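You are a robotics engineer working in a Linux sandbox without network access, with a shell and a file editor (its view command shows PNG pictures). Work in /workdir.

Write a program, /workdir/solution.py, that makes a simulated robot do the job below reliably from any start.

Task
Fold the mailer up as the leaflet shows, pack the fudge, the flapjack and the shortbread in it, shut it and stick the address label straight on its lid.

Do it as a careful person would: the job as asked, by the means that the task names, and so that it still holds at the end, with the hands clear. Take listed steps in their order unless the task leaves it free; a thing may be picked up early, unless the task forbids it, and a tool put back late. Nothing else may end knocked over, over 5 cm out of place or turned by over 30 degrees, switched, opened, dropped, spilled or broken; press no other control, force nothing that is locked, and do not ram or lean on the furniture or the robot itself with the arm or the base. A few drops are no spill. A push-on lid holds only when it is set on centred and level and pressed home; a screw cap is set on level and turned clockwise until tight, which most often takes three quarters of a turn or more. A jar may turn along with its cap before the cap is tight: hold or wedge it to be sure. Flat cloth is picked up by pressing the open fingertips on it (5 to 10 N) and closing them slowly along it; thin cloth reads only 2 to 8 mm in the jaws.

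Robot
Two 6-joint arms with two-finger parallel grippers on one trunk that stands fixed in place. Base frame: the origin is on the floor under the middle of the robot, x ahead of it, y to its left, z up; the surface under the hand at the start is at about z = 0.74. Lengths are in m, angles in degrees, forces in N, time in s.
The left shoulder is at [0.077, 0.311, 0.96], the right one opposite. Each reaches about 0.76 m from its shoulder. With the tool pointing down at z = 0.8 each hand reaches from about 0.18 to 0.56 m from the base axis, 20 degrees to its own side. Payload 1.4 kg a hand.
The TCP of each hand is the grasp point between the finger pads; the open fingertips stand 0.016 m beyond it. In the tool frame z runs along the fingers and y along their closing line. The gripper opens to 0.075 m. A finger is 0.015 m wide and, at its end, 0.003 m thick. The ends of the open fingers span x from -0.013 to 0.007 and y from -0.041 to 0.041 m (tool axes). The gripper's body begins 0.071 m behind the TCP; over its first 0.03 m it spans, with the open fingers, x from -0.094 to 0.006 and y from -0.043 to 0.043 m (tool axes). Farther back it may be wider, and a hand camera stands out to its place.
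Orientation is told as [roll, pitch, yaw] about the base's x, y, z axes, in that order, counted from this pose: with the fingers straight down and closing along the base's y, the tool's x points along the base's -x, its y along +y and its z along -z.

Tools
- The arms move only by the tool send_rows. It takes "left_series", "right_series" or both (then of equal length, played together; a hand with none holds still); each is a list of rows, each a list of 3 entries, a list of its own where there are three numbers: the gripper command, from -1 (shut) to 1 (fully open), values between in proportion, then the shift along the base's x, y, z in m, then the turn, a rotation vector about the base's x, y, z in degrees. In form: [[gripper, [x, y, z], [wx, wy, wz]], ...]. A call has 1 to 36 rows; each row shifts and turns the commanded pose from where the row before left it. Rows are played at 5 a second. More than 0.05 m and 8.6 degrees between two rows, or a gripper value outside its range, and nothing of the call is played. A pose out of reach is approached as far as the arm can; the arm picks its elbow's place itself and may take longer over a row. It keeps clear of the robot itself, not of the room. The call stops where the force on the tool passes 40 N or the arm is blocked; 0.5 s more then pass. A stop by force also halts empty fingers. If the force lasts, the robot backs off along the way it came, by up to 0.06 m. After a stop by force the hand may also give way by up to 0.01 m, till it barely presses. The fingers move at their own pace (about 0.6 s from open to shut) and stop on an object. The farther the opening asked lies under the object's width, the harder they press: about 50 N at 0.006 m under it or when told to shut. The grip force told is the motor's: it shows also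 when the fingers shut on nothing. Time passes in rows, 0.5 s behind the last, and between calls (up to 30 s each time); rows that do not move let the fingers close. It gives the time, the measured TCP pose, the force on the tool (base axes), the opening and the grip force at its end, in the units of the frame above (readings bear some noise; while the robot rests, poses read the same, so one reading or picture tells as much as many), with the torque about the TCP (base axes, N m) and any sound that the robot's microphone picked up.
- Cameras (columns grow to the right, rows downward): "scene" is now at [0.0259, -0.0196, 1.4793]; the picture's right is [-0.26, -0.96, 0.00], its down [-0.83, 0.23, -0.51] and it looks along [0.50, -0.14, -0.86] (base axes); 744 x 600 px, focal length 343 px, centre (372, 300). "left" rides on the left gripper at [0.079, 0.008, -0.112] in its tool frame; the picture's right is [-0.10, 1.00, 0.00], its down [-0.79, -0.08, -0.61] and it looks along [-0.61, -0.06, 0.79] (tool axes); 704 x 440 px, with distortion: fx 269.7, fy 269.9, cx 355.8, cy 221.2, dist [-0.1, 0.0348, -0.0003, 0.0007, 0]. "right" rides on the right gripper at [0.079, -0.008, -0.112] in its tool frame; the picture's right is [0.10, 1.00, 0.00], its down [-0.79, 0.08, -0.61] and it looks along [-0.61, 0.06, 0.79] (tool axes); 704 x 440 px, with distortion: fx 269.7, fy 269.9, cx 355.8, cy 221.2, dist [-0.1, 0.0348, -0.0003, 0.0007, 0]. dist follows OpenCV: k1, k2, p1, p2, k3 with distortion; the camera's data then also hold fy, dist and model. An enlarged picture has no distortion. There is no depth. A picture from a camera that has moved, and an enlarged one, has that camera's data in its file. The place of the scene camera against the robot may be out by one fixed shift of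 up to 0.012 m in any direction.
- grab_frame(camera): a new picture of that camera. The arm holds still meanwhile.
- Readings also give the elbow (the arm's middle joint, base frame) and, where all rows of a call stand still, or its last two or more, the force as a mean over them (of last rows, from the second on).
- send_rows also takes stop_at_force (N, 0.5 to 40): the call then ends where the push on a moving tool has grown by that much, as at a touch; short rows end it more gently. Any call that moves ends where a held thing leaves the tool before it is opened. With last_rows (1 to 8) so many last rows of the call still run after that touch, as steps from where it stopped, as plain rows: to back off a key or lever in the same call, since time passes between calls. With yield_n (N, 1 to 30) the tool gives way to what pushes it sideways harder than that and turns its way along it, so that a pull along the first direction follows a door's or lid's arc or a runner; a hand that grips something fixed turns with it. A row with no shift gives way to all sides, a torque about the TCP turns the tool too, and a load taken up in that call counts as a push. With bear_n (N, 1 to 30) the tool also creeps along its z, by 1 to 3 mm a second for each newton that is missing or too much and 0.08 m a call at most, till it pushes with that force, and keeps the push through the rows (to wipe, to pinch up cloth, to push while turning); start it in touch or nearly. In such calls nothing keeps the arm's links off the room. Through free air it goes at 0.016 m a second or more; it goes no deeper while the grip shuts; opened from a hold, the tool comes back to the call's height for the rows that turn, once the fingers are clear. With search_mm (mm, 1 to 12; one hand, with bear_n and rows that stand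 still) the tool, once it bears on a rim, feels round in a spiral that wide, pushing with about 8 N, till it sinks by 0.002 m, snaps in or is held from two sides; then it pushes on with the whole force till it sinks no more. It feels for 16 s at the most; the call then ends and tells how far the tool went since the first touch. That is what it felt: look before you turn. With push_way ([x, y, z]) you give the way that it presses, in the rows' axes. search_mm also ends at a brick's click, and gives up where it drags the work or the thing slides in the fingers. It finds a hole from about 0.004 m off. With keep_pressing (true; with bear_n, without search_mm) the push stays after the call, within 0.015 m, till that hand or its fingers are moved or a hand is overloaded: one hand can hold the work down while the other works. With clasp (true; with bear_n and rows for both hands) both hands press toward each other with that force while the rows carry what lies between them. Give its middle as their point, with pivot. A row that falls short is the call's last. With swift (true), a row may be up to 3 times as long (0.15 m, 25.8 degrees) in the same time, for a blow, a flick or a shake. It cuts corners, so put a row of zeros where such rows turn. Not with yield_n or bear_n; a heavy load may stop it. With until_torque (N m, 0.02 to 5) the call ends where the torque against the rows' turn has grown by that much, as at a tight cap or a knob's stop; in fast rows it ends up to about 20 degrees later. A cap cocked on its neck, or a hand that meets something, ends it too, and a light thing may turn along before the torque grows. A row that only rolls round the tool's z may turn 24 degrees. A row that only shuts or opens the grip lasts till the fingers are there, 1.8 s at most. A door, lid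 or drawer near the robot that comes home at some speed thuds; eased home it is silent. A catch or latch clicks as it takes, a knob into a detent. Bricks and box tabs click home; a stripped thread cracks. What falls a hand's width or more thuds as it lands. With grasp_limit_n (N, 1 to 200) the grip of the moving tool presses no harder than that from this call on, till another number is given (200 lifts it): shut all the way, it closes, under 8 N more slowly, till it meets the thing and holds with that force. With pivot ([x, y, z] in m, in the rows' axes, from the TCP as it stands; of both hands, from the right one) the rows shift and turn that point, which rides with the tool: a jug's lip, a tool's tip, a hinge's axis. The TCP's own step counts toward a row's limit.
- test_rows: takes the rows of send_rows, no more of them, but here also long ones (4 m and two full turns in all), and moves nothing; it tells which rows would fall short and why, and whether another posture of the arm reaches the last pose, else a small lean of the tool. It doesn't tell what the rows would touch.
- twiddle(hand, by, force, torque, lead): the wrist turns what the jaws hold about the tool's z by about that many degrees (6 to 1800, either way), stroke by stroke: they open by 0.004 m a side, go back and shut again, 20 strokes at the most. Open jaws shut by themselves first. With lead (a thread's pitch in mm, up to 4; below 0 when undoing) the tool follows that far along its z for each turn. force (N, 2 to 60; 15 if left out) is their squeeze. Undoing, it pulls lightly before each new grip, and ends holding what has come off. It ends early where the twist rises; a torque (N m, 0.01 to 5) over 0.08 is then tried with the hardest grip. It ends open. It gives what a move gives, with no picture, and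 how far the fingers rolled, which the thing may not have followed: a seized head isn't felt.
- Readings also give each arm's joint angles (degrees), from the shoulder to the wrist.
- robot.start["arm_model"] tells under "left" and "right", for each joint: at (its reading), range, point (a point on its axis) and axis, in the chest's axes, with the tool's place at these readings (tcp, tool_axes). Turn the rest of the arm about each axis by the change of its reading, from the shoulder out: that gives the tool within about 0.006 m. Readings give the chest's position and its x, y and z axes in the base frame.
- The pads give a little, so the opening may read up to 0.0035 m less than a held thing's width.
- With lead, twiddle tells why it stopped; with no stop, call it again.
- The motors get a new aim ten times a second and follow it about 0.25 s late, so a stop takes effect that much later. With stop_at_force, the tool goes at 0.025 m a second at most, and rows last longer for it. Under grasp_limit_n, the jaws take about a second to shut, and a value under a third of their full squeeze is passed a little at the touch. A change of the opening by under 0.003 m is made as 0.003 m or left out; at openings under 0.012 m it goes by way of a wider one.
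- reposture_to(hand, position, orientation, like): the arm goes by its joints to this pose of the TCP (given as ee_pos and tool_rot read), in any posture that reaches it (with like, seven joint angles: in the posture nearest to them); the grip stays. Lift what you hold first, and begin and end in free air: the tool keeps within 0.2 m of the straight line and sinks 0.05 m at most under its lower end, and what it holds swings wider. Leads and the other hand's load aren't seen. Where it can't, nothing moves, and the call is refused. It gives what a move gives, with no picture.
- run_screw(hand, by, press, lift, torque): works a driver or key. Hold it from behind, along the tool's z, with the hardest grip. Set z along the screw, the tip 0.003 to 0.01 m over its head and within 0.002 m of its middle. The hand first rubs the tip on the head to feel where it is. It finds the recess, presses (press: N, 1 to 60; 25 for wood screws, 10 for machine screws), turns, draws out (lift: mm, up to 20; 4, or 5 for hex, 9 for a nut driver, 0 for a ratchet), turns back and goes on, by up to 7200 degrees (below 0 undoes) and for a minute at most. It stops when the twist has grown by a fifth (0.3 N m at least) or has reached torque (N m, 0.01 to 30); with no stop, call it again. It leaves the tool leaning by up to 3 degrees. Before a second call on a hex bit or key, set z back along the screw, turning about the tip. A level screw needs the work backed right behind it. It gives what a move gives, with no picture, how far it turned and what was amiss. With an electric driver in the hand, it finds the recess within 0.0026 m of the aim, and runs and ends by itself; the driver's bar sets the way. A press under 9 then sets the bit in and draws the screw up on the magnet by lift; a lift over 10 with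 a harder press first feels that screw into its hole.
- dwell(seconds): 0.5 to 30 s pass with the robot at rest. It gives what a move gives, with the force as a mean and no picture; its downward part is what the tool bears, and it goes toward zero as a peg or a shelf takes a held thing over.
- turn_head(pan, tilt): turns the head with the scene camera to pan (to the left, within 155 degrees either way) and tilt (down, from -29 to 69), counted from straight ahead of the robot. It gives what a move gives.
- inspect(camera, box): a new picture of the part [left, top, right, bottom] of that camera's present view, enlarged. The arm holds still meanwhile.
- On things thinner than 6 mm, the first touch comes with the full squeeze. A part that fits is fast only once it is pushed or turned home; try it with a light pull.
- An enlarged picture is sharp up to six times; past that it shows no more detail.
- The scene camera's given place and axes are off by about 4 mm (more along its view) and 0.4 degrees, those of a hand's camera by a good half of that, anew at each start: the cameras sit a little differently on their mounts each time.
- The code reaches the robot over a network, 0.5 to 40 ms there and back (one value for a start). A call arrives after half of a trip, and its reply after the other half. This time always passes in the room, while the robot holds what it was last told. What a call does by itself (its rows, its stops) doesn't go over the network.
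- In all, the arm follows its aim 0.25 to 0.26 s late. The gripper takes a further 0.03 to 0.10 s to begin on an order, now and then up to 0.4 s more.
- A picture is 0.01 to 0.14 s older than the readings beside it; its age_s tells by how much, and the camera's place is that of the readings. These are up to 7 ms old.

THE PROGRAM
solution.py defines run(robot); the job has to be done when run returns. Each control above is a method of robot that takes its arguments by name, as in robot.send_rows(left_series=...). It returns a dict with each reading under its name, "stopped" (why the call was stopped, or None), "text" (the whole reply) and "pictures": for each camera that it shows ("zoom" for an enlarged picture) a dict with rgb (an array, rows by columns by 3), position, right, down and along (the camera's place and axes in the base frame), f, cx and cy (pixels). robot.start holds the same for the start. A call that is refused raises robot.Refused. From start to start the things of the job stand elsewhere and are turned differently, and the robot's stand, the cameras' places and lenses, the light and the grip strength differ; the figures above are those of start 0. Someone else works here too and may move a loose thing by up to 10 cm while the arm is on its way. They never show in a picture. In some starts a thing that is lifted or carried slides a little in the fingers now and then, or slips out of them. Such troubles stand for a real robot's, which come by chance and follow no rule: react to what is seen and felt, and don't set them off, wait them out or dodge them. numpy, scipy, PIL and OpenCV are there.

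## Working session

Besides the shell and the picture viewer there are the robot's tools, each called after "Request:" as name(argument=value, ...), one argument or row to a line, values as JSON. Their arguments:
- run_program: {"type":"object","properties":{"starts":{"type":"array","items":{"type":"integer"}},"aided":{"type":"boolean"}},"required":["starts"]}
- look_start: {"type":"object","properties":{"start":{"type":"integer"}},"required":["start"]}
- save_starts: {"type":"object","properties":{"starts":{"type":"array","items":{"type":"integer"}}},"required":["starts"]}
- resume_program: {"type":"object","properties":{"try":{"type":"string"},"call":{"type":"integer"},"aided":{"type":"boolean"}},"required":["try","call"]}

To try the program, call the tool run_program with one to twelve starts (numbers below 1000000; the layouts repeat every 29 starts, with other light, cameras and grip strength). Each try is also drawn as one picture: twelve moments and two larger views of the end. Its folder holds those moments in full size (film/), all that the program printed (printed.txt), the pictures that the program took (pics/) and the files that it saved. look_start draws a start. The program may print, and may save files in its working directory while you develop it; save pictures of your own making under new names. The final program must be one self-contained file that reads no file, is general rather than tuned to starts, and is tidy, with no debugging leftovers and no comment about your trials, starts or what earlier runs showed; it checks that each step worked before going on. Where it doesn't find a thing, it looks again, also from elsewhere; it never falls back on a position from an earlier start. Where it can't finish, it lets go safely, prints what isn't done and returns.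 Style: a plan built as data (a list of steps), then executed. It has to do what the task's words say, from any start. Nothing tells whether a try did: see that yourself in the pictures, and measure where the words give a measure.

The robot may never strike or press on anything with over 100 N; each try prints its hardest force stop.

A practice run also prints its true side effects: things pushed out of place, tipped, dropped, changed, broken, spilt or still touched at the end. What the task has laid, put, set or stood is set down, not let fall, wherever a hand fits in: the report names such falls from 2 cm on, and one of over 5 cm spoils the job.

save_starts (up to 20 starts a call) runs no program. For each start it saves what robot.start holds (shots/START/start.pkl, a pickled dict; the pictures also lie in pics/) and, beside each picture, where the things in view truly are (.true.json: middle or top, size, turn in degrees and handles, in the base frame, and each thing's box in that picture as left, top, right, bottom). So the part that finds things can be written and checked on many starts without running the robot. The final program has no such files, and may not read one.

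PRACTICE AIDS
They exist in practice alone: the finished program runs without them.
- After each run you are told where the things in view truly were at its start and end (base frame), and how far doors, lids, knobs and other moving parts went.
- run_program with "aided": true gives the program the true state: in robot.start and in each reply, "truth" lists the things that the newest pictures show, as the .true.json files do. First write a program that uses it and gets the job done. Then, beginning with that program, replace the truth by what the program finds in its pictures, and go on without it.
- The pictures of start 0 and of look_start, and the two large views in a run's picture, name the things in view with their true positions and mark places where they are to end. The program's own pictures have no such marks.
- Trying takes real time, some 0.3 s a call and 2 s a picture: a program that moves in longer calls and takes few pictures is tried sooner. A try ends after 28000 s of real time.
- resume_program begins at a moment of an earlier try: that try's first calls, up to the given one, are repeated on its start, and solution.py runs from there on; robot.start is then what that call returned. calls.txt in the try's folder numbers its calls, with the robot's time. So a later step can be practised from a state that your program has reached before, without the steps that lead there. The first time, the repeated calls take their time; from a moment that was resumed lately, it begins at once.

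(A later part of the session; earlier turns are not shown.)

Request:
run_program(
  starts=[285,286,287,288,289,290,291,292,293,294,295,296],
  aided=false,
)

```text
start 285: the program ran to its end; ended at 818 s after 496 calls; force stops 3, the hardest at 46 N; side effects: none; picture: runs/128_start285/film.png
truly, at the start (base frame, m): mailer middle [0.371, 0.006, 0.741], turned -69.0 degrees; fudge middle [0.236, 0.362, 0.756], turned -93.0 degrees; mailer inside top [0.375, 0.007, 0.743], turned -69.0 degrees; flapjack middle [0.323, 0.362, 0.756], turned -90.0 degrees; shortbread middle [0.41, 0.362, 0.756], turned -87.0 degrees; address label middle [0.348, -0.354, 0.815], turned -85.0 degrees; mailer front wall middle [0.282, -0.028, 0.741], turned to 0.0 degrees (shut 90.0, open 0.0); home bakes board middle [0.323, 0.362, 0.744], turned -90.0 degrees; mailer right front ear middle [0.326, -0.142, 0.741], turned to -0.0 degrees (shut 90.0, open 0.0); mailer left inner wall middle [0.298, 0.201, 0.741], turned to 0.0 degrees (shut 90.0, open 0.0); mailer left front ear middle [0.24, 0.087, 0.741], turned to -0.0 degrees (shut 90.0, open 0.0); mailer left wall top middle [0.311, 0.166, 0.741], turned to 0.0 degrees (shut 90.0, open 0.0); mailer right outer wall middle [0.418, -0.119, 0.741], turned to 0.0 degrees (shut 90.0, open 0.0); mailer left outer wall middle [0.325, 0.13, 0.741], turned to 0.0 degrees (shut 90.0, open 0.0); mailer left back ear middle [0.417, 0.154, 0.741], turned to 0.0 degrees (shut 90.0, open 0.0); mailer right wall top middle [0.431, -0.154, 0.741], turned to 0.0 degrees (shut 90.0, open 0.0)
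truly, at the end (base frame, m): mailer middle [0.458, -0.019, 0.741], turned -88.0 degrees; mailer inside top [0.462, -0.019, 0.743], turned -88.0 degrees; shortbread middle [0.46, -0.021, 0.751], turned 1.0 degrees; address label middle [0.455, -0.043, 0.81], turned -88.0 degrees; label feeder middle [0.386, -0.35, 0.777], turned -85.0 degrees; home bakes board middle [0.324, 0.363, 0.744], turned -90.0 degrees; orange t-shirt middle [0.32, 0.561, 0.751], its own corners (two of the hem, then the upper outer ends) [[0.44, 0.585, 0.753], [0.438, 0.52, 0.749], [0.352, 0.491, 0.749], [0.353, 0.634, 0.751]], the middle of its top edge [0.445, 0.564, 0.748], 27% lying open; mailer right wall top middle [0.461, -0.114, 0.811], turned to 84.8 degrees (shut 90.0, open 0.0); mailer right front ear middle [0.426, -0.115, 0.775], turned to 89.5 degrees (shut 90.0, open 0.0); mailer right outer wall middle [0.461, -0.117, 0.776], turned to 89.7 degrees (shut 90.0, open 0.0); mailer right inner wall middle [0.46, -0.111, 0.777], turned to 95.3 degrees (shut 90.0, open 0.0); mailer right lid wing middle [0.461, -0.106, 0.782], turned to 88.4 degrees (shut 90.0, open 0.0); mailer left wall top middle [0.455, 0.076, 0.811], turned to 87.4 degrees (shut 90.0, open 0.0); mailer left front ear middle [0.421, 0.075, 0.775], turned to 89.5 degrees (shut 90.0, open 0.0); mailer left outer wall middle [0.455, 0.08, 0.776], turned to 89.6 degrees (shut 90.0, open 0.0); mailer left inner wall middle [0.456, 0.073, 0.777], turned to 92.0 degrees (shut 90.0, open 0.0)
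truly, parts that move: mailer front wall turns from 90 (shut) to 0 (open) degrees: 0 at the start, -36.7 to 95 on the way, 89.2 at the end; mailer right front ear turns from 90 (shut) to 0 (open) degrees: -0 at the start, -0 to 143.5 on the way, 89.5 at the end; mailer left inner wall turns from 90 (shut) to 0 (open) degrees: 0 at the start, 0 to 102.2 on the way, 92 at the end; mailer left front ear turns from 90 (shut) to 0 (open) degrees: -0 at the start, -0 to 134.2 on the way, 89.5 at the end; mailer left wall top turns from 90 (shut) to 0 (open) degrees: 0 at the start, -0.1 to 99.2 on the way, 87.4 at the end; mailer right outer wall turns from 90 (shut) to 0 (open) degrees: 0 at the start, -1.7 to 90.3 on the way, 89.7 at the end; mailer left outer wall turns from 90 (shut) to 0 (open) degrees: 0 at the start, -1.4 to 90.4 on the way, 89.6 at the end; mailer left back ear turns from 90 (shut) to 0 (open) degrees: 0 at the start, -51.9 to 162.9 on the way, 89.6 at the end
Trying to pack the fudge: the arm was stopped: stopped in row 7 (left hand): the force on the tool passed its limit at 42 N (the readings are from after the stop); the commanded pose is now the measured one.
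Trying to pack the fudge: the arm was stopped: stopped in row 7 (left hand): the force on the tool passed its limit at 46 N (the readings are from after the stop); the commanded pose is now the measured one.
Trying to pack the fudge: the arm was stopped: stopped in row 7 (left hand): the force on the tool passed its limit at 43 N (the readings are from after the stop); the commanded pose is now the measured one.
Trying to pack the fudge: the fudge is not firmly in the jaws.
Trying to pack the shortbread: the shortbread is not firmly in the jaws.
The label lies 0.7 degrees off straight.
The mailer is folded, packed, shut and labelled.

start 286: the program ran to its end; ended at 704 s after 415 calls; force stops 0; side effects: none; picture: runs/128_start286/film.png
truly, at the start (base frame, m): mailer middle [0.459, -0.076, 0.741], turned -114.0 degrees; fudge middle [0.384, 0.26, 0.756], turned -86.0 degrees; mailer inside top [0.463, -0.078, 0.743], turned -114.0 degrees; flapjack middle [0.47, 0.271, 0.756], turned -83.0 degrees; shortbread middle [0.556, 0.282, 0.756], turned -80.0 degrees; address label middle [0.496, -0.398, 0.815], turned -123.0 degrees; mailer right front ear middle [0.324, -0.151, 0.741], turned to -0.0 degrees (shut 90.0, open 0.0); mailer front wall middle [0.372, -0.038, 0.741], turned to 0.0 degrees (shut 90.0, open 0.0); orange t-shirt middle [0.421, 0.461, 0.751], its own corners (two of the hem, then the upper outer ends) [[0.54, 0.485, 0.753], [0.538, 0.42, 0.749], [0.452, 0.391, 0.749], [0.453, 0.534, 0.751]], the middle of its top edge [0.546, 0.464, 0.748], 27% lying open; mailer right outer wall middle [0.406, -0.198, 0.741], turned to 0.0 degrees (shut 90.0, open 0.0); mailer right wall top middle [0.391, -0.233, 0.741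], turned to 0.0 degrees (shut 90.0, open 0.0); mailer right inner wall middle [0.376, -0.267, 0.741], turned to 0.0 degrees (shut 90.0, open 0.0); mailer left front ear middle [0.422, 0.074, 0.741], turned to -0.0 degrees (shut 90.0, open 0.0); mailer right back ear middle [0.497, -0.227, 0.741], turned to 0.0 degrees (shut 90.0, open 0.0); mailer left outer wall middle [0.513, 0.046, 0.741], turned to 0.0 degrees (shut 90.0, open 0.0); home bakes board middle [0.47, 0.271, 0.744], turned -83.0 degrees
truly, at the end (base frame, m): mailer middle [0.445, -0.027, 0.741], turned -91.0 degrees; shortbread middle [0.449, -0.027, 0.751], turned -2.0 degrees; address label middle [0.444, -0.046, 0.81], turned -91.0 degrees; orange t-shirt middle [0.421, 0.461, 0.751], its own corners (two of the hem, then the upper outer ends) [[0.54, 0.485, 0.753], [0.538, 0.42, 0.749], [0.452, 0.391, 0.749], [0.453, 0.534, 0.751]], the middle of its top edge [0.546, 0.464, 0.748], 27% lying open; home bakes board middle [0.47, 0.272, 0.744], turned -83.0 degrees; label feeder middle [0.527, -0.419, 0.777], turned -123.0 degrees; mailer right wall top middle [0.443, -0.122, 0.81], turned to 92.1 degrees (shut 90.0, open 0.0); mailer right front ear middle [0.409, -0.122, 0.775], turned to 89.5 degrees (shut 90.0, open 0.0); mailer right outer wall middle [0.443, -0.125, 0.776], turned to 89.6 degrees (shut 90.0, open 0.0); mailer right lid wing middle [0.444, -0.115, 0.782], turned to 88.1 degrees (shut 90.0, open 0.0); mailer right inner wall middle [0.443, -0.119, 0.776], turned to 88.3 degrees (shut 90.0, open 0.0); mailer left wall top middle [0.446, 0.068, 0.811], turned to 86.0 degrees (shut 90.0, open 0.0); mailer left front ear middle [0.412, 0.069, 0.775], turned to 89.5 degrees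 (shut 90.0, open 0.0); mailer left outer wall middle [0.446, 0.072, 0.776], turned to 89.6 degrees (shut 90.0, open 0.0); mailer left inner wall middle [0.446, 0.065, 0.777], turned to 93.9 degrees (shut 90.0, open 0.0); mailer left lid wing middle [0.447, 0.061, 0.782], turned to 88.6 degrees (shut 90.0, open 0.0)
truly, parts that move: mailer right front ear turns from 90 (shut) to 0 (open) degrees: -0 at the start, -0.1 to 142.5 on the way, 89.5 at the end; mailer front wall turns from 90 (shut) to 0 (open) degrees: 0 at the start, -36.4 to 91.5 on the way, 89.2 at the end; mailer right outer wall turns from 90 (shut) to 0 (open) degrees: 0 at the start, -1.8 to 90.3 on the way, 89.6 at the end; mailer right wall top turns from 90 (shut) to 0 (open) degrees: 0 at the start, 0 to 99.1 on the way, 92.1 at the end; mailer right inner wall turns from 90 (shut) to 0 (open) degrees: 0 at the start, -0.1 to 110.6 on the way, 88.3 at the end; mailer left front ear turns from 90 (shut) to 0 (open) degrees: -0 at the start, -0 to 137.8 on the way, 89.5 at the end; mailer right back ear turns from 90 (shut) to 0 (open) degrees: 0 at the start, -21.3 to 163.6 on the way, 89.6 at the end; mailer left outer wall turns from 90 (shut) to 0 (open) degrees: 0 at the start, -1.7 to 90.4 on the way, 89.6 at the end
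Trying to pack the flapjack: the fingers have not got past the flapjack.
The label lies 0.0 degrees off straight.
The mailer is folded, packed, shut and labelled.

start 287: the program ran to its end; ended at 683 s after 396 calls; force stops 0; side effects: none; picture: runs/128_start287/film.png
truly, at the start (base frame, m): mailer middle [0.365, 0.017, 0.741], turned -72.0 degrees; fudge middle [0.492, 0.433, 0.756], turned 89.0 degrees; mailer inside top [0.369, 0.018, 0.743], turned -72.0 degrees; flapjack middle [0.405, 0.43, 0.756], turned 92.0 degrees; shortbread middle [0.318, 0.427, 0.756], turned 95.0 degrees; address label middle [0.361, -0.319, 0.815], turned -83.0 degrees; mailer front wall middle [0.274, -0.013, 0.741], turned to 0.0 degrees (shut 90.0, open 0.0); mailer right front ear middle [0.313, -0.129, 0.741], turned to -0.0 degrees (shut 90.0, open 0.0); mailer left front ear middle [0.237, 0.104, 0.741], turned to -0.0 degrees (shut 90.0, open 0.0); mailer right outer wall middle [0.407, -0.11, 0.741], turned to 0.0 degrees (shut 90.0, open 0.0); mailer left outer wall middle [0.324, 0.143, 0.741], turned to 0.0 degrees (shut 90.0, open 0.0); mailer right wall top middle [0.418, -0.146, 0.741], turned to 0.0 degrees (shut 90.0, open 0.0); mailer back wall middle [0.457, 0.046, 0.741], turned to -0.0 degrees (shut 90.0, open 0.0); mailer left wall top middle [0.312, 0.179, 0.741], turned to 0.0 degrees (shut 90.0, open 0.0); mailer left inner wall middle [0.301, 0.214, 0.741], turned to 0.0 degrees (shut 90.0, open 0.0); mailer right back ear middle [0.493, -0.071, 0.741], turned to 0.0 degrees (shut 90.0, open 0.0)
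truly, at the end (base frame, m): mailer middle [0.456, -0.027, 0.741], turned -91.0 degrees; shortbread middle [0.451, -0.026, 0.751], turned -1.0 degrees; address label middle [0.457, -0.049, 0.81], turned -93.0 degrees; label feeder middle [0.398, -0.314, 0.777], turned -83.0 degrees; home bakes board middle [0.405, 0.43, 0.744], turned 92.0 degrees; mailer right wall top middle [0.454, -0.122, 0.81], turned to 91.1 degrees (shut 90.0, open 0.0); mailer right front ear middle [0.42, -0.121, 0.775], turned to 89.5 degrees (shut 90.0, open 0.0); orange t-shirt middle [0.321, 0.611, 0.751], its own corners (two of the hem, then the upper outer ends) [[0.44, 0.635, 0.753], [0.438, 0.57, 0.749], [0.352, 0.541, 0.749], [0.353, 0.684, 0.751]], the middle of its top edge [0.446, 0.614, 0.748], 27% lying open; mailer right outer wall middle [0.454, -0.125, 0.776], turned to 89.6 degrees (shut 90.0, open 0.0); mailer right inner wall middle [0.454, -0.119, 0.776], turned to 89.2 degrees (shut 90.0, open 0.0); mailer right lid wing middle [0.455, -0.115, 0.782], turned to 88.2 degrees (shut 90.0, open 0.0); mailer left wall top middle [0.458, 0.068, 0.811], turned to 83.7 degrees (shut 90.0, open 0.0); mailer left front ear middle [0.423, 0.069, 0.775], turned to 89.5 degrees (shut 90.0, open 0.0); mailer left outer wall middle [0.458, 0.072, 0.776], turned to 89.6 degrees (shut 90.0, open 0.0); mailer left inner wall middle [0.458, 0.064, 0.777], turned to 95.7 degrees (shut 90.0, open 0.0); mailer left lid wing middle [0.458, 0.06, 0.782], turned to 89.1 degrees (shut 90.0, open 0.0)
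truly, parts that move: mailer front wall turns from 90 (shut) to 0 (open) degrees: 0 at the start, -36.2 to 94.7 on the way, 89.2 at the end; mailer right front ear turns from 90 (shut) to 0 (open) degrees: -0 at the start, -0 to 144.8 on the way, 89.5 at the end; mailer left front ear turns from 90 (shut) to 0 (open) degrees: -0 at the start, -0 to 132.9 on the way, 89.5 at the end; mailer right outer wall turns from 90 (shut) to 0 (open) degrees: 0 at the start, -1.3 to 90.3 on the way, 89.6 at the end; mailer left outer wall turns from 90 (shut) to 0 (open) degrees: 0 at the start, -1.3 to 90.3 on the way, 89.6 at the end; mailer right wall top turns from 90 (shut) to 0 (open) degrees: 0 at the start, -0.1 to 99.1 on the way, 91.1 at the end; mailer back wall turns from 90 (shut) to 0 (open) degrees: -0 at the start, -0.1 to 151 on the way, 91.1 at the end; mailer left wall top turns from 90 (shut) to 0 (open) degrees: 0 at the start, 0 to 98.8 on the way, 83.7 at the end
The label lies 2.6 degrees off straight.
The mailer is folded, packed, shut and labelled.

start 288: the program ran to its end; ended at 680 s after 395 calls; force stops 0; side effects: none; picture: runs/128_start288/film.png
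truly, at the start (base frame, m): mailer middle [0.353, -0.042, 0.741], turned -79.0 degrees; fudge middle [0.342, 0.29, 0.756], turned -84.0 degrees; mailer inside top [0.357, -0.041, 0.743], turned -79.0 degrees; flapjack middle [0.428, 0.303, 0.756], turned -81.0 degrees; shortbread middle [0.514, 0.316, 0.756], turned -78.0 degrees; address label middle [0.369, -0.378, 0.815], turned -103.0 degrees; orange t-shirt middle [0.321, 0.511, 0.751], its own corners (two of the hem, then the upper outer ends) [[0.44, 0.535, 0.753], [0.438, 0.47, 0.749], [0.352, 0.441, 0.749], [0.353, 0.584, 0.751]], the middle of its top edge [0.446, 0.514, 0.748], 27% lying open; mailer front wall middle [0.259, -0.061, 0.741], turned to 0.0 degrees (shut 90.0, open 0.0); mailer right front ear middle [0.285, -0.181, 0.741], turned to -0.0 degrees (shut 90.0, open 0.0); mailer left front ear middle [0.236, 0.06, 0.741], turned to -0.0 degrees (shut 90.0, open 0.0); mailer right outer wall middle [0.38, -0.172, 0.741], turned to 0.0 degrees (shut 90.0, open 0.0); mailer left outer wall middle [0.327, 0.089, 0.741], turned to 0.0 degrees (shut 90.0, open 0.0); mailer right wall top middle [0.387, -0.209, 0.741], turned to 0.0 degrees (shut 90.0, open 0.0); mailer back wall middle [0.447, -0.023, 0.741], turned to -0.0 degrees (shut 90.0, open 0.0); mailer left wall top middle [0.319, 0.126, 0.741], turned to 0.0 degrees (shut 90.0, open 0.0); mailer right inner wall middle [0.394, -0.246, 0.741], turned to 0.0 degrees (shut 90.0, open 0.0)
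truly, at the end (base frame, m): mailer middle [0.446, -0.023, 0.741], turned -91.0 degrees; mailer inside top [0.45, -0.023, 0.743], turned -91.0 degrees; shortbread middle [0.448, -0.026, 0.751], turned -2.0 degrees; address label middle [0.45, -0.044, 0.81], turned -90.0 degrees; label feeder middle [0.406, -0.386, 0.777], turned -103.0 degrees; orange t-shirt middle [0.321, 0.511, 0.751], its own corners (two of the hem, then the upper outer ends) [[0.44, 0.535, 0.753], [0.438, 0.47, 0.749], [0.352, 0.441, 0.749], [0.353, 0.584, 0.751]], the middle of its top edge [0.446, 0.514, 0.748], 27% lying open; home bakes board middle [0.428, 0.303, 0.744], turned -81.0 degrees; mailer right wall top middle [0.445, -0.118, 0.811], turned to 84.5 degrees (shut 90.0, open 0.0); mailer right front ear middle [0.411, -0.118, 0.775], turned to 89.6 degrees (shut 90.0, open 0.0); mailer right outer wall middle [0.445, -0.122, 0.776], turned to 89.7 degrees (shut 90.0, open 0.0); mailer right inner wall middle [0.445, -0.115, 0.777], turned to 95.8 degrees (shut 90.0, open 0.0); mailer right lid wing middle [0.446, -0.111, 0.782], turned to 88.2 degrees (shut 90.0, open 0.0); mailer left wall top middle [0.447, 0.072, 0.811], turned to 89.3 degrees (shut 90.0, open 0.0); mailer left front ear middle [0.413, 0.072, 0.775], turned to 89.5 degrees (shut 90.0, open 0.0); mailer left outer wall middle [0.447, 0.075, 0.776], turned to 89.6 degrees (shut 90.0, open 0.0); mailer left inner wall middle [0.447, 0.069, 0.777], turned to 90.6 degrees (shut 90.0, open 0.0)
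truly, parts that move: mailer front wall turns from 90 (shut) to 0 (open) degrees: 0 at the start, -36.1 to 91.1 on the way, 89.3 at the end; mailer right front ear turns from 90 (shut) to 0 (open) degrees: -0 at the start, -0.2 to 139.7 on the way, 89.6 at the end; mailer left front ear turns from 90 (shut) to 0 (open) degrees: -0 at the start, -0 to 137.5 on the way, 89.5 at the end; mailer right outer wall turns from 90 (shut) to 0 (open) degrees: 0 at the start, -1.6 to 90.4 on the way, 89.7 at the end; mailer left outer wall turns from 90 (shut) to 0 (open) degrees: 0 at the start, -1.5 to 90.3 on the way, 89.6 at the end; mailer right wall top turns from 90 (shut) to 0 (open) degrees: 0 at the start, -0.1 to 99.3 on the way, 84.5 at the end; mailer back wall turns from 90 (shut) to 0 (open) degrees: -0 at the start, -0.1 to 151.5 on the way, 91.1 at the end; mailer left wall top turns from 90 (shut) to 0 (open) degrees: 0 at the start, 0 to 99.1 on the way, 89.3 at the end
The label lies 0.1 degrees off straight.
The mailer is folded, packed, shut and labelled.

start 289: the program ran to its end; ended at 676 s after 397 calls; force stops 0; side effects: none; picture: runs/128_start289/film.png
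truly, at the start (base frame, m): mailer middle [0.421, -0.082, 0.741], turned -90.0 degrees; fudge middle [0.38, 0.242, 0.756], turned -96.0 degrees; mailer inside top [0.425, -0.082, 0.743], turned -90.0 degrees; flapjack middle [0.467, 0.238, 0.756], turned -93.0 degrees; shortbread middle [0.553, 0.234, 0.756], turned -90.0 degrees; address label middle [0.44, -0.415, 0.815], turned -60.0 degrees; mailer right front ear middle [0.326, -0.204, 0.741], turned to -0.0 degrees (shut 90.0, open 0.0); mailer right outer wall middle [0.42, -0.215, 0.741], turned to 0.0 degrees (shut 90.0, open 0.0); mailer front wall middle [0.325, -0.082, 0.741], turned to 0.0 degrees (shut 90.0, open 0.0); mailer right wall top middle [0.42, -0.253, 0.741], turned to 0.0 degrees (shut 90.0, open 0.0); mailer right inner wall middle [0.42, -0.291, 0.741], turned to 0.0 degrees (shut 90.0, open 0.0); mailer right back ear middle [0.515, -0.206, 0.741], turned to 0.0 degrees (shut 90.0, open 0.0); mailer back wall middle [0.517, -0.083, 0.741], turned to -0.0 degrees (shut 90.0, open 0.0); mailer left front ear middle [0.327, 0.041, 0.741], turned to -0.0 degrees (shut 90.0, open 0.0); mailer left inner wall middle [0.422, 0.126, 0.741], turned to 0.0 degrees (shut 90.0, open 0.0); mailer left wall top middle [0.422, 0.088, 0.741], turned to 0.0 degrees (shut 90.0, open 0.0)
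truly, at the end (base frame, m): mailer middle [0.462, -0.031, 0.741], turned -88.0 degrees; mailer inside top [0.466, -0.031, 0.743], turned -88.0 degrees; shortbread middle [0.468, -0.032, 0.751], turned 2.0 degrees; address label middle [0.462, -0.052, 0.81], turned -88.0 degrees; orange t-shirt middle [0.371, 0.461, 0.751], its own corners (two of the hem, then the upper outer ends) [[0.49, 0.485, 0.753], [0.488, 0.42, 0.749], [0.402, 0.391, 0.749], [0.403, 0.534, 0.751]], the middle of its top edge [0.496, 0.464, 0.748], 27% lying open; label feeder middle [0.473, -0.396, 0.777], turned -60.0 degrees; home bakes board middle [0.467, 0.238, 0.744], turned -93.0 degrees; mailer right wall top middle [0.466, -0.126, 0.811], turned to 84.8 degrees (shut 90.0, open 0.0); mailer right front ear middle [0.431, -0.127, 0.775], turned to 89.6 degrees (shut 90.0, open 0.0); mailer right outer wall middle [0.466, -0.129, 0.776], turned to 89.7 degrees (shut 90.0, open 0.0); mailer right inner wall middle [0.466, -0.123, 0.777], turned to 95.5 degrees (shut 90.0, open 0.0); mailer right lid wing middle [0.466, -0.118, 0.782], turned to 88.1 degrees (shut 90.0, open 0.0); mailer left wall top middle [0.458, 0.064, 0.81], turned to 90.5 degrees (shut 90.0, open 0.0); mailer left front ear middle [0.424, 0.063, 0.775], turned to 89.5 degrees (shut 90.0, open 0.0); mailer left outer wall middle [0.458, 0.068, 0.776], turned to 89.6 degrees (shut 90.0, open 0.0); mailer left inner wall middle [0.458, 0.061, 0.776], turned to 89.5 degrees (shut 90.0, open 0.0)
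truly, parts that move: mailer right front ear turns from 90 (shut) to 0 (open) degrees: -0 at the start, -0 to 140.7 on the way, 89.6 at the end; mailer right outer wall turns from 90 (shut) to 0 (open) degrees: 0 at the start, -2.1 to 90.4 on the way, 89.7 at the end; mailer front wall turns from 90 (shut) to 0 (open) degrees: 0 at the start, -36.6 to 91.6 on the way, 89.2 at the end; mailer right wall top turns from 90 (shut) to 0 (open) degrees: 0 at the start, -0.1 to 99.6 on the way, 84.8 at the end; mailer right inner wall turns from 90 (shut) to 0 (open) degrees: 0 at the start, -0.1 to 110 on the way, 95.5 at the end; mailer right back ear turns from 90 (shut) to 0 (open) degrees: 0 at the start, -23.6 to 163.7 on the way, 89.6 at the end; mailer back wall turns from 90 (shut) to 0 (open) degrees: -0 at the start, -0.1 to 152.1 on the way, 91.1 at the end; mailer left front ear turns from 90 (shut) to 0 (open) degrees: -0 at the start, -0 to 138.1 on the way, 89.5 at the end
Trying to pack the fudge: the fudge is not firmly in the jaws.
The label lies 0.3 degrees off straight.
The mailer is folded, packed, shut and labelled.

start 290: the program ran to its end; ended at 681 s after 397 calls; force stops 0; side effects: none; picture: runs/128_start290/film.png
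truly, at the start (base frame, m): mailer middle [0.452, -0.091, 0.741], turned -61.0 degrees; fudge middle [0.386, 0.269, 0.756], turned -99.0 degrees; mailer inside top [0.456, -0.089, 0.743], turned -61.0 degrees; flapjack middle [0.472, 0.259, 0.756], turned -96.0 degrees; shortbread middle [0.559, 0.25, 0.756], turned -93.0 degrees; address label middle [0.478, -0.478, 0.815], turned -63.0 degrees; mailer left inner wall middle [0.35, 0.091, 0.741], turned to 0.0 degrees (shut 90.0, open 0.0); home bakes board middle [0.472, 0.259, 0.744], turned -96.0 degrees; mailer left wall top middle [0.369, 0.058, 0.741], turned to 0.0 degrees (shut 90.0, open 0.0); mailer left outer wall middle [0.387, 0.025, 0.741], turned to 0.0 degrees (shut 90.0, open 0.0); mailer left back ear middle [0.475, 0.062, 0.741], turned to 0.0 degrees (shut 90.0, open 0.0); label feeder middle [0.511, -0.46, 0.777], turned -63.0 degrees; mailer left front ear middle [0.31, -0.03, 0.741], turned to -0.0 degrees (shut 90.0, open 0.0); mailer left lid wing middle [0.564, 0.101, 0.741], turned to 0.0 degrees (shut 90.0, open 0.0); orange t-shirt middle [0.421, 0.461, 0.751], its own corners (two of the hem, then the upper outer ends) [[0.54, 0.485, 0.753], [0.538, 0.42, 0.749], [0.452, 0.391, 0.749], [0.453, 0.534, 0.751]], the middle of its top edge [0.546, 0.464, 0.748], 27% lying open; mailer right front ear middle [0.43, -0.244, 0.741], turned to -0.0 degrees (shut 90.0, open 0.0)
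truly, at the end (base frame, m): mailer middle [0.445, -0.037, 0.741], turned -92.0 degrees; mailer inside top [0.449, -0.037, 0.743], turned -92.0 degrees; shortbread middle [0.453, -0.039, 0.751], turned -2.0 degrees; address label middle [0.441, -0.059, 0.81], turned -92.0 degrees; orange t-shirt middle [0.421, 0.461, 0.751], its own corners (two of the hem, then the upper outer ends) [[0.54, 0.485, 0.753], [0.538, 0.42, 0.749], [0.452, 0.391, 0.749], [0.453, 0.534, 0.751]], the middle of its top edge [0.546, 0.464, 0.748], 27% lying open; home bakes board middle [0.472, 0.259, 0.744], turned -96.0 degrees; label feeder middle [0.511, -0.46, 0.777], turned -63.0 degrees; mailer right wall top middle [0.442, -0.132, 0.811], turned to 84.2 degrees (shut 90.0, open 0.0); mailer right front ear middle [0.407, -0.131, 0.775], turned to 89.6 degrees (shut 90.0, open 0.0); mailer right outer wall middle [0.441, -0.135, 0.776], turned to 89.7 degrees (shut 90.0, open 0.0); mailer right inner wall middle [0.442, -0.129, 0.777], turned to 96.1 degrees (shut 90.0, open 0.0); mailer right lid wing middle [0.443, -0.125, 0.782], turned to 88.2 degrees (shut 90.0, open 0.0); mailer left wall top middle [0.449, 0.058, 0.81], turned to 92.7 degrees (shut 90.0, open 0.0); mailer left front ear middle [0.415, 0.06, 0.775], turned to 89.5 degrees (shut 90.0, open 0.0); mailer left outer wall middle [0.449, 0.062, 0.776], turned to 89.6 degrees (shut 90.0, open 0.0); mailer left inner wall middle [0.449, 0.055, 0.776], turned to 87.3 degrees (shut 90.0, open 0.0)
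truly, parts that move: mailer left inner wall turns from 90 (shut) to 0 (open) degrees: 0 at the start, 0 to 110.7 on the way, 87.3 at the end; mailer left wall top turns from 90 (shut) to 0 (open) degrees: 0 at the start, 0 to 98.9 on the way, 92.7 at the end; mailer left outer wall turns from 90 (shut) to 0 (open) degrees: 0 at the start, -2 to 90.3 on the way, 89.6 at the end; mailer left back ear turns from 90 (shut) to 0 (open) degrees: 0 at the start, -48.5 to 159.3 on the way, 89.6 at the end; mailer left front ear turns from 90 (shut) to 0 (open) degrees: -0 at the start, -0 to 140.1 on the way, 89.5 at the end; mailer left lid wing turns from 90 (shut) to 0 (open) degrees: 0 at the start, 0 to 90.9 on the way, 88.5 at the end; mailer right front ear turns from 90 (shut) to 0 (open) degrees: -0 at the start, -0.1 to 143.5 on the way, 89.6 at the end; mailer front wall turns from 90 (shut) to 0 (open) degrees: 0 at the start, -36.4 to 98.1 on the way, 89.3 at the end
The label lies 0.6 degrees off straight.
The mailer is folded, packed, shut and labelled.

start 291: the program ran to its end; ended at 683 s after 393 calls; force stops 0; side effects: none; picture: runs/128_start291/film.png
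truly, at the start (base frame, m): mailer middle [0.474, 0.014, 0.741], turned -123.0 degrees; fudge middle [0.406, 0.292, 0.756], turned -75.0 degrees; mailer inside top [0.477, 0.012, 0.743], turned -123.0 degrees; flapjack middle [0.488, 0.319, 0.756], turned -72.0 degrees; shortbread middle [0.571, 0.347, 0.756], turned -69.0 degrees; address label middle [0.451, -0.29, 0.815], turned -111.0 degrees; mailer right front ear middle [0.327, -0.036, 0.741], turned to -0.0 degrees (shut 90.0, open 0.0); mailer right wall top middle [0.38, -0.129, 0.741], turned to 0.0 degrees (shut 90.0, open 0.0); mailer right inner wall middle [0.36, -0.16, 0.741], turned to 0.0 degrees (shut 90.0, open 0.0); mailer right outer wall middle [0.401, -0.097, 0.741], turned to 0.0 degrees (shut 90.0, open 0.0); orange t-shirt middle [0.421, 0.561, 0.751], its own corners (two of the hem, then the upper outer ends) [[0.54, 0.585, 0.753], [0.538, 0.52, 0.749], [0.452, 0.491, 0.749], [0.453, 0.634, 0.751]], the middle of its top edge [0.546, 0.564, 0.748], 27% lying open; mailer right back ear middle [0.486, -0.14, 0.741], turned to 0.0 degrees (shut 90.0, open 0.0); mailer front wall middle [0.394, 0.067, 0.741], turned to 0.0 degrees (shut 90.0, open 0.0); mailer back wall middle [0.554, -0.039, 0.741], turned to -0.0 degrees (shut 90.0, open 0.0); label feeder middle [0.486, -0.304, 0.777], turned -111.0 degrees; mailer right lid wing middle [0.571, -0.185, 0.741], turned to 0.0 degrees (shut 90.0, open 0.0)
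truly, at the end (base frame, m): mailer middle [0.458, -0.039, 0.741], turned -92.0 degrees; shortbread middle [0.459, -0.039, 0.751], turned -2.0 degrees; address label middle [0.46, -0.061, 0.81], turned -92.0 degrees; label feeder middle [0.486, -0.304, 0.777], turned -111.0 degrees; home bakes board middle [0.482, 0.331, 0.744], turned -77.0 degrees; mailer right wall top middle [0.455, -0.134, 0.811], turned to 84.5 degrees (shut 90.0, open 0.0); orange t-shirt middle [0.421, 0.561, 0.751], its own corners (two of the hem, then the upper outer ends) [[0.54, 0.585, 0.753], [0.538, 0.52, 0.749], [0.452, 0.491, 0.749], [0.453, 0.634, 0.751]], the middle of its top edge [0.546, 0.564, 0.748], 27% lying open; mailer right front ear middle [0.42, -0.133, 0.775], turned to 89.6 degrees (shut 90.0, open 0.0); mailer right outer wall middle [0.455, -0.137, 0.776], turned to 89.7 degrees (shut 90.0, open 0.0); mailer right inner wall middle [0.455, -0.131, 0.777], turned to 95.9 degrees (shut 90.0, open 0.0); mailer right lid wing middle [0.456, -0.127, 0.782], turned to 88.1 degrees (shut 90.0, open 0.0); mailer left wall top middle [0.461, 0.056, 0.811], turned to 84.5 degrees (shut 90.0, open 0.0); mailer left front ear middle [0.426, 0.057, 0.775], turned to 89.6 degrees (shut 90.0, open 0.0); mailer left outer wall middle [0.461, 0.06, 0.776], turned to 89.7 degrees (shut 90.0, open 0.0); mailer left inner wall middle [0.461, 0.053, 0.777], turned to 95.8 degrees (shut 90.0, open 0.0); mailer left lid wing middle [0.461, 0.049, 0.782], turned to 88.2 degrees (shut 90.0, open 0.0)
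truly, parts that move: mailer right front ear turns from 90 (shut) to 0 (open) degrees: -0 at the start, -0 to 145.7 on the way, 89.6 at the end; mailer right wall top turns from 90 (shut) to 0 (open) degrees: 0 at the start, -3.1 to 99.1 on the way, 84.5 at the end; mailer right inner wall turns from 90 (shut) to 0 (open) degrees: 0 at the start, -2.7 to 110.9 on the way, 95.9 at the end; mailer right outer wall turns from 90 (shut) to 0 (open) degrees: 0 at the start, -6.4 to 90.4 on the way, 89.7 at the end; mailer right back ear turns from 90 (shut) to 0 (open) degrees: 0 at the start, -21.9 to 164.7 on the way, 89.6 at the end; mailer front wall turns from 90 (shut) to 0 (open) degrees: 0 at the start, -38.2 to 94.1 on the way, 89.3 at the end; mailer back wall turns from 90 (shut) to 0 (open) degrees: -0 at the start, -0.1 to 151.4 on the way, 91.1 at the end; mailer right lid wing turns from 90 (shut) to 0 (open) degrees: 0 at the start, 0 to 94.4 on the way, 88.1 at the end
The label lies 0.0 degrees off straight.
The mailer is folded, packed, shut and labelled.

start 292: the program ran to its end; ended at 714 s after 415 calls; force stops 0; side effects: none; picture: runs/128_start292/film.png
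truly, at the start (base frame, m): mailer middle [0.441, -0.147, 0.741], turned -88.0 degrees; fudge middle [0.406, 0.218, 0.756], turned -101.0 degrees; mailer inside top [0.445, -0.147, 0.743], turned -88.0 degrees; flapjack middle [0.493, 0.206, 0.756], turned -98.0 degrees; shortbread middle [0.579, 0.194, 0.756], turned -95.0 degrees; address label middle [0.461, -0.51, 0.815], turned -57.0 degrees; orange t-shirt middle [0.42, 0.411, 0.751], its own corners (two of the hem, then the upper outer ends) [[0.54, 0.435, 0.753], [0.538, 0.37, 0.749], [0.452, 0.341, 0.749], [0.453, 0.484, 0.751]], the middle of its top edge [0.546, 0.414, 0.748], 27% lying open; mailer front wall middle [0.346, -0.15, 0.741], turned to 0.0 degrees (shut 90.0, open 0.0); mailer right front ear middle [0.351, -0.273, 0.741], turned to -0.0 degrees (shut 90.0, open 0.0); mailer left front ear middle [0.342, -0.028, 0.741], turned to -0.0 degrees (shut 90.0, open 0.0); mailer right outer wall middle [0.446, -0.28, 0.741], turned to 0.0 degrees (shut 90.0, open 0.0); mailer right wall top middle [0.447, -0.318, 0.741], turned to 0.0 degrees (shut 90.0, open 0.0); mailer left outer wall middle [0.437, -0.014, 0.741], turned to 0.0 degrees (shut 90.0, open 0.0); mailer right inner wall middle [0.449, -0.355, 0.741], turned to 0.0 degrees (shut 90.0, open 0.0); mailer left wall top middle [0.435, 0.024, 0.741], turned to 0.0 degrees (shut 90.0, open 0.0); mailer back wall middle [0.537, -0.144, 0.741], turned to -0.0 degrees (shut 90.0, open 0.0)
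truly, at the end (base frame, m): mailer middle [0.441, -0.024, 0.741], turned -89.0 degrees; mailer inside top [0.445, -0.024, 0.743], turned -89.0 degrees; shortbread middle [0.45, -0.025, 0.751], turned 1.0 degrees; address label middle [0.44, -0.045, 0.81], turned -90.0 degrees; orange t-shirt middle [0.42, 0.411, 0.751], its own corners (two of the hem, then the upper outer ends) [[0.54, 0.435, 0.753], [0.538, 0.37, 0.749], [0.452, 0.341, 0.749], [0.453, 0.484, 0.751]], the middle of its top edge [0.546, 0.414, 0.748], 27% lying open; label feeder middle [0.493, -0.49, 0.777], turned -57.0 degrees; mailer right wall top middle [0.442, -0.119, 0.811], turned to 84.7 degrees (shut 90.0, open 0.0); mailer right front ear middle [0.408, -0.12, 0.775], turned to 89.6 degrees (shut 90.0, open 0.0); mailer right outer wall middle [0.443, -0.123, 0.776], turned to 89.7 degrees (shut 90.0, open 0.0); mailer right inner wall middle [0.442, -0.116, 0.777], turned to 95.7 degrees (shut 90.0, open 0.0); mailer right lid wing middle [0.443, -0.112, 0.782], turned to 88.1 degrees (shut 90.0, open 0.0); home bakes board middle [0.493, 0.206, 0.744], turned -98.0 degrees; mailer left wall top middle [0.439, 0.071, 0.811], turned to 88.2 degrees (shut 90.0, open 0.0); mailer left front ear middle [0.405, 0.07, 0.775], turned to 89.5 degrees (shut 90.0, open 0.0); mailer left outer wall middle [0.439, 0.074, 0.776], turned to 89.6 degrees (shut 90.0, open 0.0); mailer left inner wall middle [0.439, 0.068, 0.777], turned to 91.6 degrees (shut 90.0, open 0.0)
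truly, parts that move: mailer front wall turns from 90 (shut) to 0 (open) degrees: 0 at the start, -37.8 to 91.1 on the way, 89.3 at the end; mailer right front ear turns from 90 (shut) to 0 (open) degrees: -0 at the start, -0 to 141.7 on the way, 89.6 at the end; mailer left front ear turns from 90 (shut) to 0 (open) degrees: -0 at the start, -0 to 137.2 on the way, 89.5 at the end; mailer right outer wall turns from 90 (shut) to 0 (open) degrees: 0 at the start, -2.2 to 90.4 on the way, 89.7 at the end; mailer right wall top turns from 90 (shut) to 0 (open) degrees: 0 at the start, -0.1 to 99.4 on the way, 84.7 at the end; mailer left outer wall turns from 90 (shut) to 0 (open) degrees: 0 at the start, -2 to 90.4 on the way, 89.6 at the end; mailer right inner wall turns from 90 (shut) to 0 (open) degrees: 0 at the start, -0.2 to 110.5 on the way, 95.7 at the end; mailer left wall top turns from 90 (shut) to 0 (open) degrees: 0 at the start, -0.1 to 99.4 on the way, 88.2 at the end
The label lies 1.2 degrees off straight.
The mailer is folded, packed, shut and labelled.

start 293: the program ran to its end; ended at 678 s after 395 calls; force stops 0; side effects: none; picture: runs/128_start293/film.png
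truly, at the start (base frame, m): mailer middle [0.343, -0.025, 0.741], turned -63.0 degrees; fudge middle [0.314, 0.377, 0.756], turned -116.0 degrees; mailer inside top [0.346, -0.023, 0.743], turned -63.0 degrees; flapjack middle [0.394, 0.344, 0.756], turned -113.0 degrees; shortbread middle [0.475, 0.311, 0.756], turned -110.0 degrees; address label middle [0.383, -0.383, 0.815], turned -89.0 degrees; mailer front wall middle [0.257, -0.068, 0.741], turned to 0.0 degrees (shut 90.0, open 0.0); home bakes board middle [0.394, 0.344, 0.744], turned -113.0 degrees; mailer left front ear middle [0.203, 0.042, 0.741], turned to -0.0 degrees (shut 90.0, open 0.0); mailer right front ear middle [0.313, -0.177, 0.741], turned to -0.0 degrees (shut 90.0, open 0.0); mailer left outer wall middle [0.283, 0.094, 0.741], turned to 0.0 degrees (shut 90.0, open 0.0); mailer left back ear middle [0.372, 0.127, 0.741], turned to 0.0 degrees (shut 90.0, open 0.0); mailer left lid wing middle [0.463, 0.162, 0.741], turned to 0.0 degrees (shut 90.0, open 0.0); mailer right outer wall middle [0.402, -0.143, 0.741], turned to 0.0 degrees (shut 90.0, open 0.0); mailer left inner wall middle [0.249, 0.161, 0.741], turned to 0.0 degrees (shut 90.0, open 0.0); mailer back wall middle [0.429, 0.019, 0.741], turned to -0.0 degrees (shut 90.0, open 0.0)
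truly, at the end (base frame, m): mailer middle [0.448, -0.028, 0.741], turned -90.0 degrees; shortbread middle [0.446, -0.03, 0.751], turned 179.0 degrees; address label middle [0.447, -0.05, 0.81], turned -90.0 degrees; label feeder middle [0.421, -0.382, 0.777], turned -89.0 degrees; home bakes board middle [0.394, 0.344, 0.744], turned -113.0 degrees; orange t-shirt middle [0.321, 0.561, 0.751], its own corners (two of the hem, then the upper outer ends) [[0.44, 0.585, 0.753], [0.438, 0.52, 0.749], [0.352, 0.491, 0.749], [0.353, 0.634, 0.751]], the middle of its top edge [0.446, 0.564, 0.748], 27% lying open; mailer right wall top middle [0.449, -0.123, 0.811], turned to 83.3 degrees (shut 90.0, open 0.0); mailer right front ear middle [0.414, -0.123, 0.775], turned to 89.6 degrees (shut 90.0, open 0.0); mailer right outer wall middle [0.449, -0.126, 0.776], turned to 89.7 degrees (shut 90.0, open 0.0); mailer right inner wall middle [0.449, -0.12, 0.777], turned to 97.0 degrees (shut 90.0, open 0.0); mailer right lid wing middle [0.449, -0.116, 0.782], turned to 88.1 degrees (shut 90.0, open 0.0); mailer left wall top middle [0.448, 0.068, 0.81], turned to 92.9 degrees (shut 90.0, open 0.0); mailer left front ear middle [0.414, 0.067, 0.775], turned to 89.5 degrees (shut 90.0, open 0.0); mailer left outer wall middle [0.448, 0.071, 0.776], turned to 89.6 degrees (shut 90.0, open 0.0); mailer left inner wall middle [0.448, 0.064, 0.776], turned to 86.6 degrees (shut 90.0, open 0.0); mailer left lid wing middle [0.449, 0.06, 0.782], turned to 89.1 degrees (shut 90.0, open 0.0)
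truly, parts that move: mailer front wall turns from 90 (shut) to 0 (open) degrees: 0 at the start, -37.3 to 94.7 on the way, 89.3 at the end; mailer left front ear turns from 90 (shut) to 0 (open) degrees: -0 at the start, -0 to 140.9 on the way, 89.5 at the end; mailer right front ear turns from 90 (shut) to 0 (open) degrees: -0 at the start, -0 to 143.5 on the way, 89.6 at the end; mailer left outer wall turns from 90 (shut) to 0 (open) degrees: 0 at the start, -1.7 to 90.3 on the way, 89.6 at the end; mailer left back ear turns from 90 (shut) to 0 (open) degrees: 0 at the start, -49.2 to 157.1 on the way, 89.6 at the end; mailer left lid wing turns from 90 (shut) to 0 (open) degrees: 0 at the start, 0 to 93.1 on the way, 89.1 at the end; mailer right outer wall turns from 90 (shut) to 0 (open) degrees: 0 at the start, -2.1 to 90.4 on the way, 89.7 at the end; mailer left inner wall turns from 90 (shut) to 0 (open) degrees: 0 at the start, -0.1 to 106.4 on the way, 86.6 at the end
The label lies 0.1 degrees off straight.
The mailer is folded, packed, shut and labelled.

start 294: the program ran to its end; ended at 684 s after 400 calls; force stops 0; side effects: none; picture: runs/128_start294/film.png
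truly, at the start (base frame, m): mailer middle [0.44, -0.002, 0.741], turned -61.0 degrees; fudge middle [0.502, 0.286, 0.756], turned -84.0 degrees; mailer inside top [0.443, 0.0, 0.743], turned -61.0 degrees; flapjack middle [0.588, 0.3, 0.756], turned -81.0 degrees; shortbread middle [0.674, 0.313, 0.756], turned -78.0 degrees; address label middle [0.478, -0.372, 0.815], turned -72.0 degrees; mailer front wall middle [0.356, -0.048, 0.741], turned to 0.0 degrees (shut 90.0, open 0.0); mailer right front ear middle [0.417, -0.155, 0.741], turned to -0.0 degrees (shut 90.0, open 0.0); mailer left front ear middle [0.297, 0.059, 0.741], turned to -0.0 degrees (shut 90.0, open 0.0); orange t-shirt middle [0.42, 0.511, 0.751], its own corners (two of the hem, then the upper outer ends) [[0.54, 0.535, 0.753], [0.538, 0.47, 0.749], [0.452, 0.441, 0.749], [0.453, 0.584, 0.751]], the middle of its top edge [0.545, 0.514, 0.748], 27% lying open; mailer right outer wall middle [0.505, -0.118, 0.741], turned to 0.0 degrees (shut 90.0, open 0.0); mailer right wall top middle [0.523, -0.151, 0.741], turned to 0.0 degrees (shut 90.0, open 0.0); mailer left outer wall middle [0.375, 0.114, 0.741], turned to 0.0 degrees (shut 90.0, open 0.0); mailer right inner wall middle [0.541, -0.183, 0.741], turned to 0.0 degrees (shut 90.0, open 0.0); mailer left wall top middle [0.356, 0.148, 0.741], turned to 0.0 degrees (shut 90.0, open 0.0); mailer back wall middle [0.524, 0.045, 0.741], turned to -0.0 degrees (shut 90.0, open 0.0)
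truly, at the end (base frame, m): mailer middle [0.451, -0.031, 0.741], turned -91.0 degrees; shortbread middle [0.451, -0.033, 0.751], turned -1.0 degrees; address label middle [0.451, -0.054, 0.81], turned -91.0 degrees; orange t-shirt middle [0.42, 0.511, 0.751], its own corners (two of the hem, then the upper outer ends) [[0.54, 0.535, 0.753], [0.538, 0.47, 0.749], [0.452, 0.441, 0.749], [0.453, 0.584, 0.751]], the middle of its top edge [0.545, 0.514, 0.748], 27% lying open; label feeder middle [0.514, -0.36, 0.777], turned -72.0 degrees; mailer right wall top middle [0.45, -0.126, 0.811], turned to 83.6 degrees (shut 90.0, open 0.0); mailer right front ear middle [0.416, -0.126, 0.775], turned to 89.6 degrees (shut 90.0, open 0.0); mailer right outer wall middle [0.45, -0.13, 0.776], turned to 89.7 degrees (shut 90.0, open 0.0); mailer right inner wall middle [0.45, -0.123, 0.777], turned to 96.7 degrees (shut 90.0, open 0.0); mailer right lid wing middle [0.451, -0.119, 0.782], turned to 88.1 degrees (shut 90.0, open 0.0); mailer left wall top middle [0.452, 0.064, 0.811], turned to 89.0 degrees (shut 90.0, open 0.0); mailer left front ear middle [0.418, 0.064, 0.775], turned to 89.5 degrees (shut 90.0, open 0.0); home bakes board middle [0.588, 0.3, 0.744], turned -81.0 degrees; mailer left outer wall middle [0.452, 0.067, 0.776], turned to 89.6 degrees (shut 90.0, open 0.0); mailer left inner wall middle [0.452, 0.061, 0.777], turned to 91.3 degrees (shut 90.0, open 0.0); mailer left lid wing middle [0.453, 0.057, 0.782], turned to 88.2 degrees (shut 90.0, open 0.0)
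truly, parts that move: mailer front wall turns from 90 (shut) to 0 (open) degrees: 0 at the start, -37.5 to 91.1 on the way, 89.3 at the end; mailer right front ear turns from 90 (shut) to 0 (open) degrees: -0 at the start, -0 to 144.4 on the way, 89.6 at the end; mailer left front ear turns from 90 (shut) to 0 (open) degrees: -0 at the start, -0 to 139.5 on the way, 89.5 at the end; mailer right outer wall turns from 90 (shut) to 0 (open) degrees: 0 at the start, -1.9 to 90.3 on the way, 89.7 at the end; mailer right wall top turns from 90 (shut) to 0 (open) degrees: 0 at the start, -0.1 to 99.3 on the way, 83.6 at the end; mailer left outer wall turns from 90 (shut) to 0 (open) degrees: 0 at the start, -1.5 to 90.4 on the way, 89.6 at the end; mailer right inner wall turns from 90 (shut) to 0 (open) degrees: 0 at the start, -0.1 to 110.5 on the way, 96.7 at the end; mailer left wall top turns from 90 (shut) to 0 (open) degrees: 0 at the start, 0 to 99.5 on the way, 89 at the end
The label lies 0.7 degrees off straight.
The mailer is folded, packed, shut and labelled.

start 295: the program ran to its end; ended at 670 s after 394 calls; force stops 0; side effects: none; picture: runs/128_start295/film.png
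truly, at the start (base frame, m): mailer middle [0.383, -0.176, 0.741], turned -106.0 degrees; fudge middle [0.341, 0.196, 0.756], turned -85.0 degrees; mailer inside top [0.387, -0.177, 0.743], turned -106.0 degrees; flapjack middle [0.428, 0.209, 0.756], turned -82.0 degrees; shortbread middle [0.514, 0.221, 0.756], turned -79.0 degrees; address label middle [0.402, -0.502, 0.815], turned -90.0 degrees; mailer front wall middle [0.291, -0.15, 0.741], turned to 0.0 degrees (shut 90.0, open 0.0); mailer right front ear middle [0.258, -0.268, 0.741], turned to -0.0 degrees (shut 90.0, open 0.0); mailer right outer wall middle [0.347, -0.304, 0.741], turned to 0.0 degrees (shut 90.0, open 0.0); mailer right wall top middle [0.336, -0.34, 0.741], turned to 0.0 degrees (shut 90.0, open 0.0); mailer back wall middle [0.476, -0.203, 0.741], turned to -0.0 degrees (shut 90.0, open 0.0); mailer right back ear middle [0.441, -0.32, 0.741], turned to 0.0 degrees (shut 90.0, open 0.0); mailer right inner wall middle [0.326, -0.376, 0.741], turned to 0.0 degrees (shut 90.0, open 0.0); mailer left front ear middle [0.326, -0.032, 0.741], turned to -0.0 degrees (shut 90.0, open 0.0); mailer left outer wall middle [0.42, -0.048, 0.741], turned to 0.0 degrees (shut 90.0, open 0.0); mailer left back ear middle [0.508, -0.084, 0.741], turned to 0.0 degrees (shut 90.0, open 0.0)
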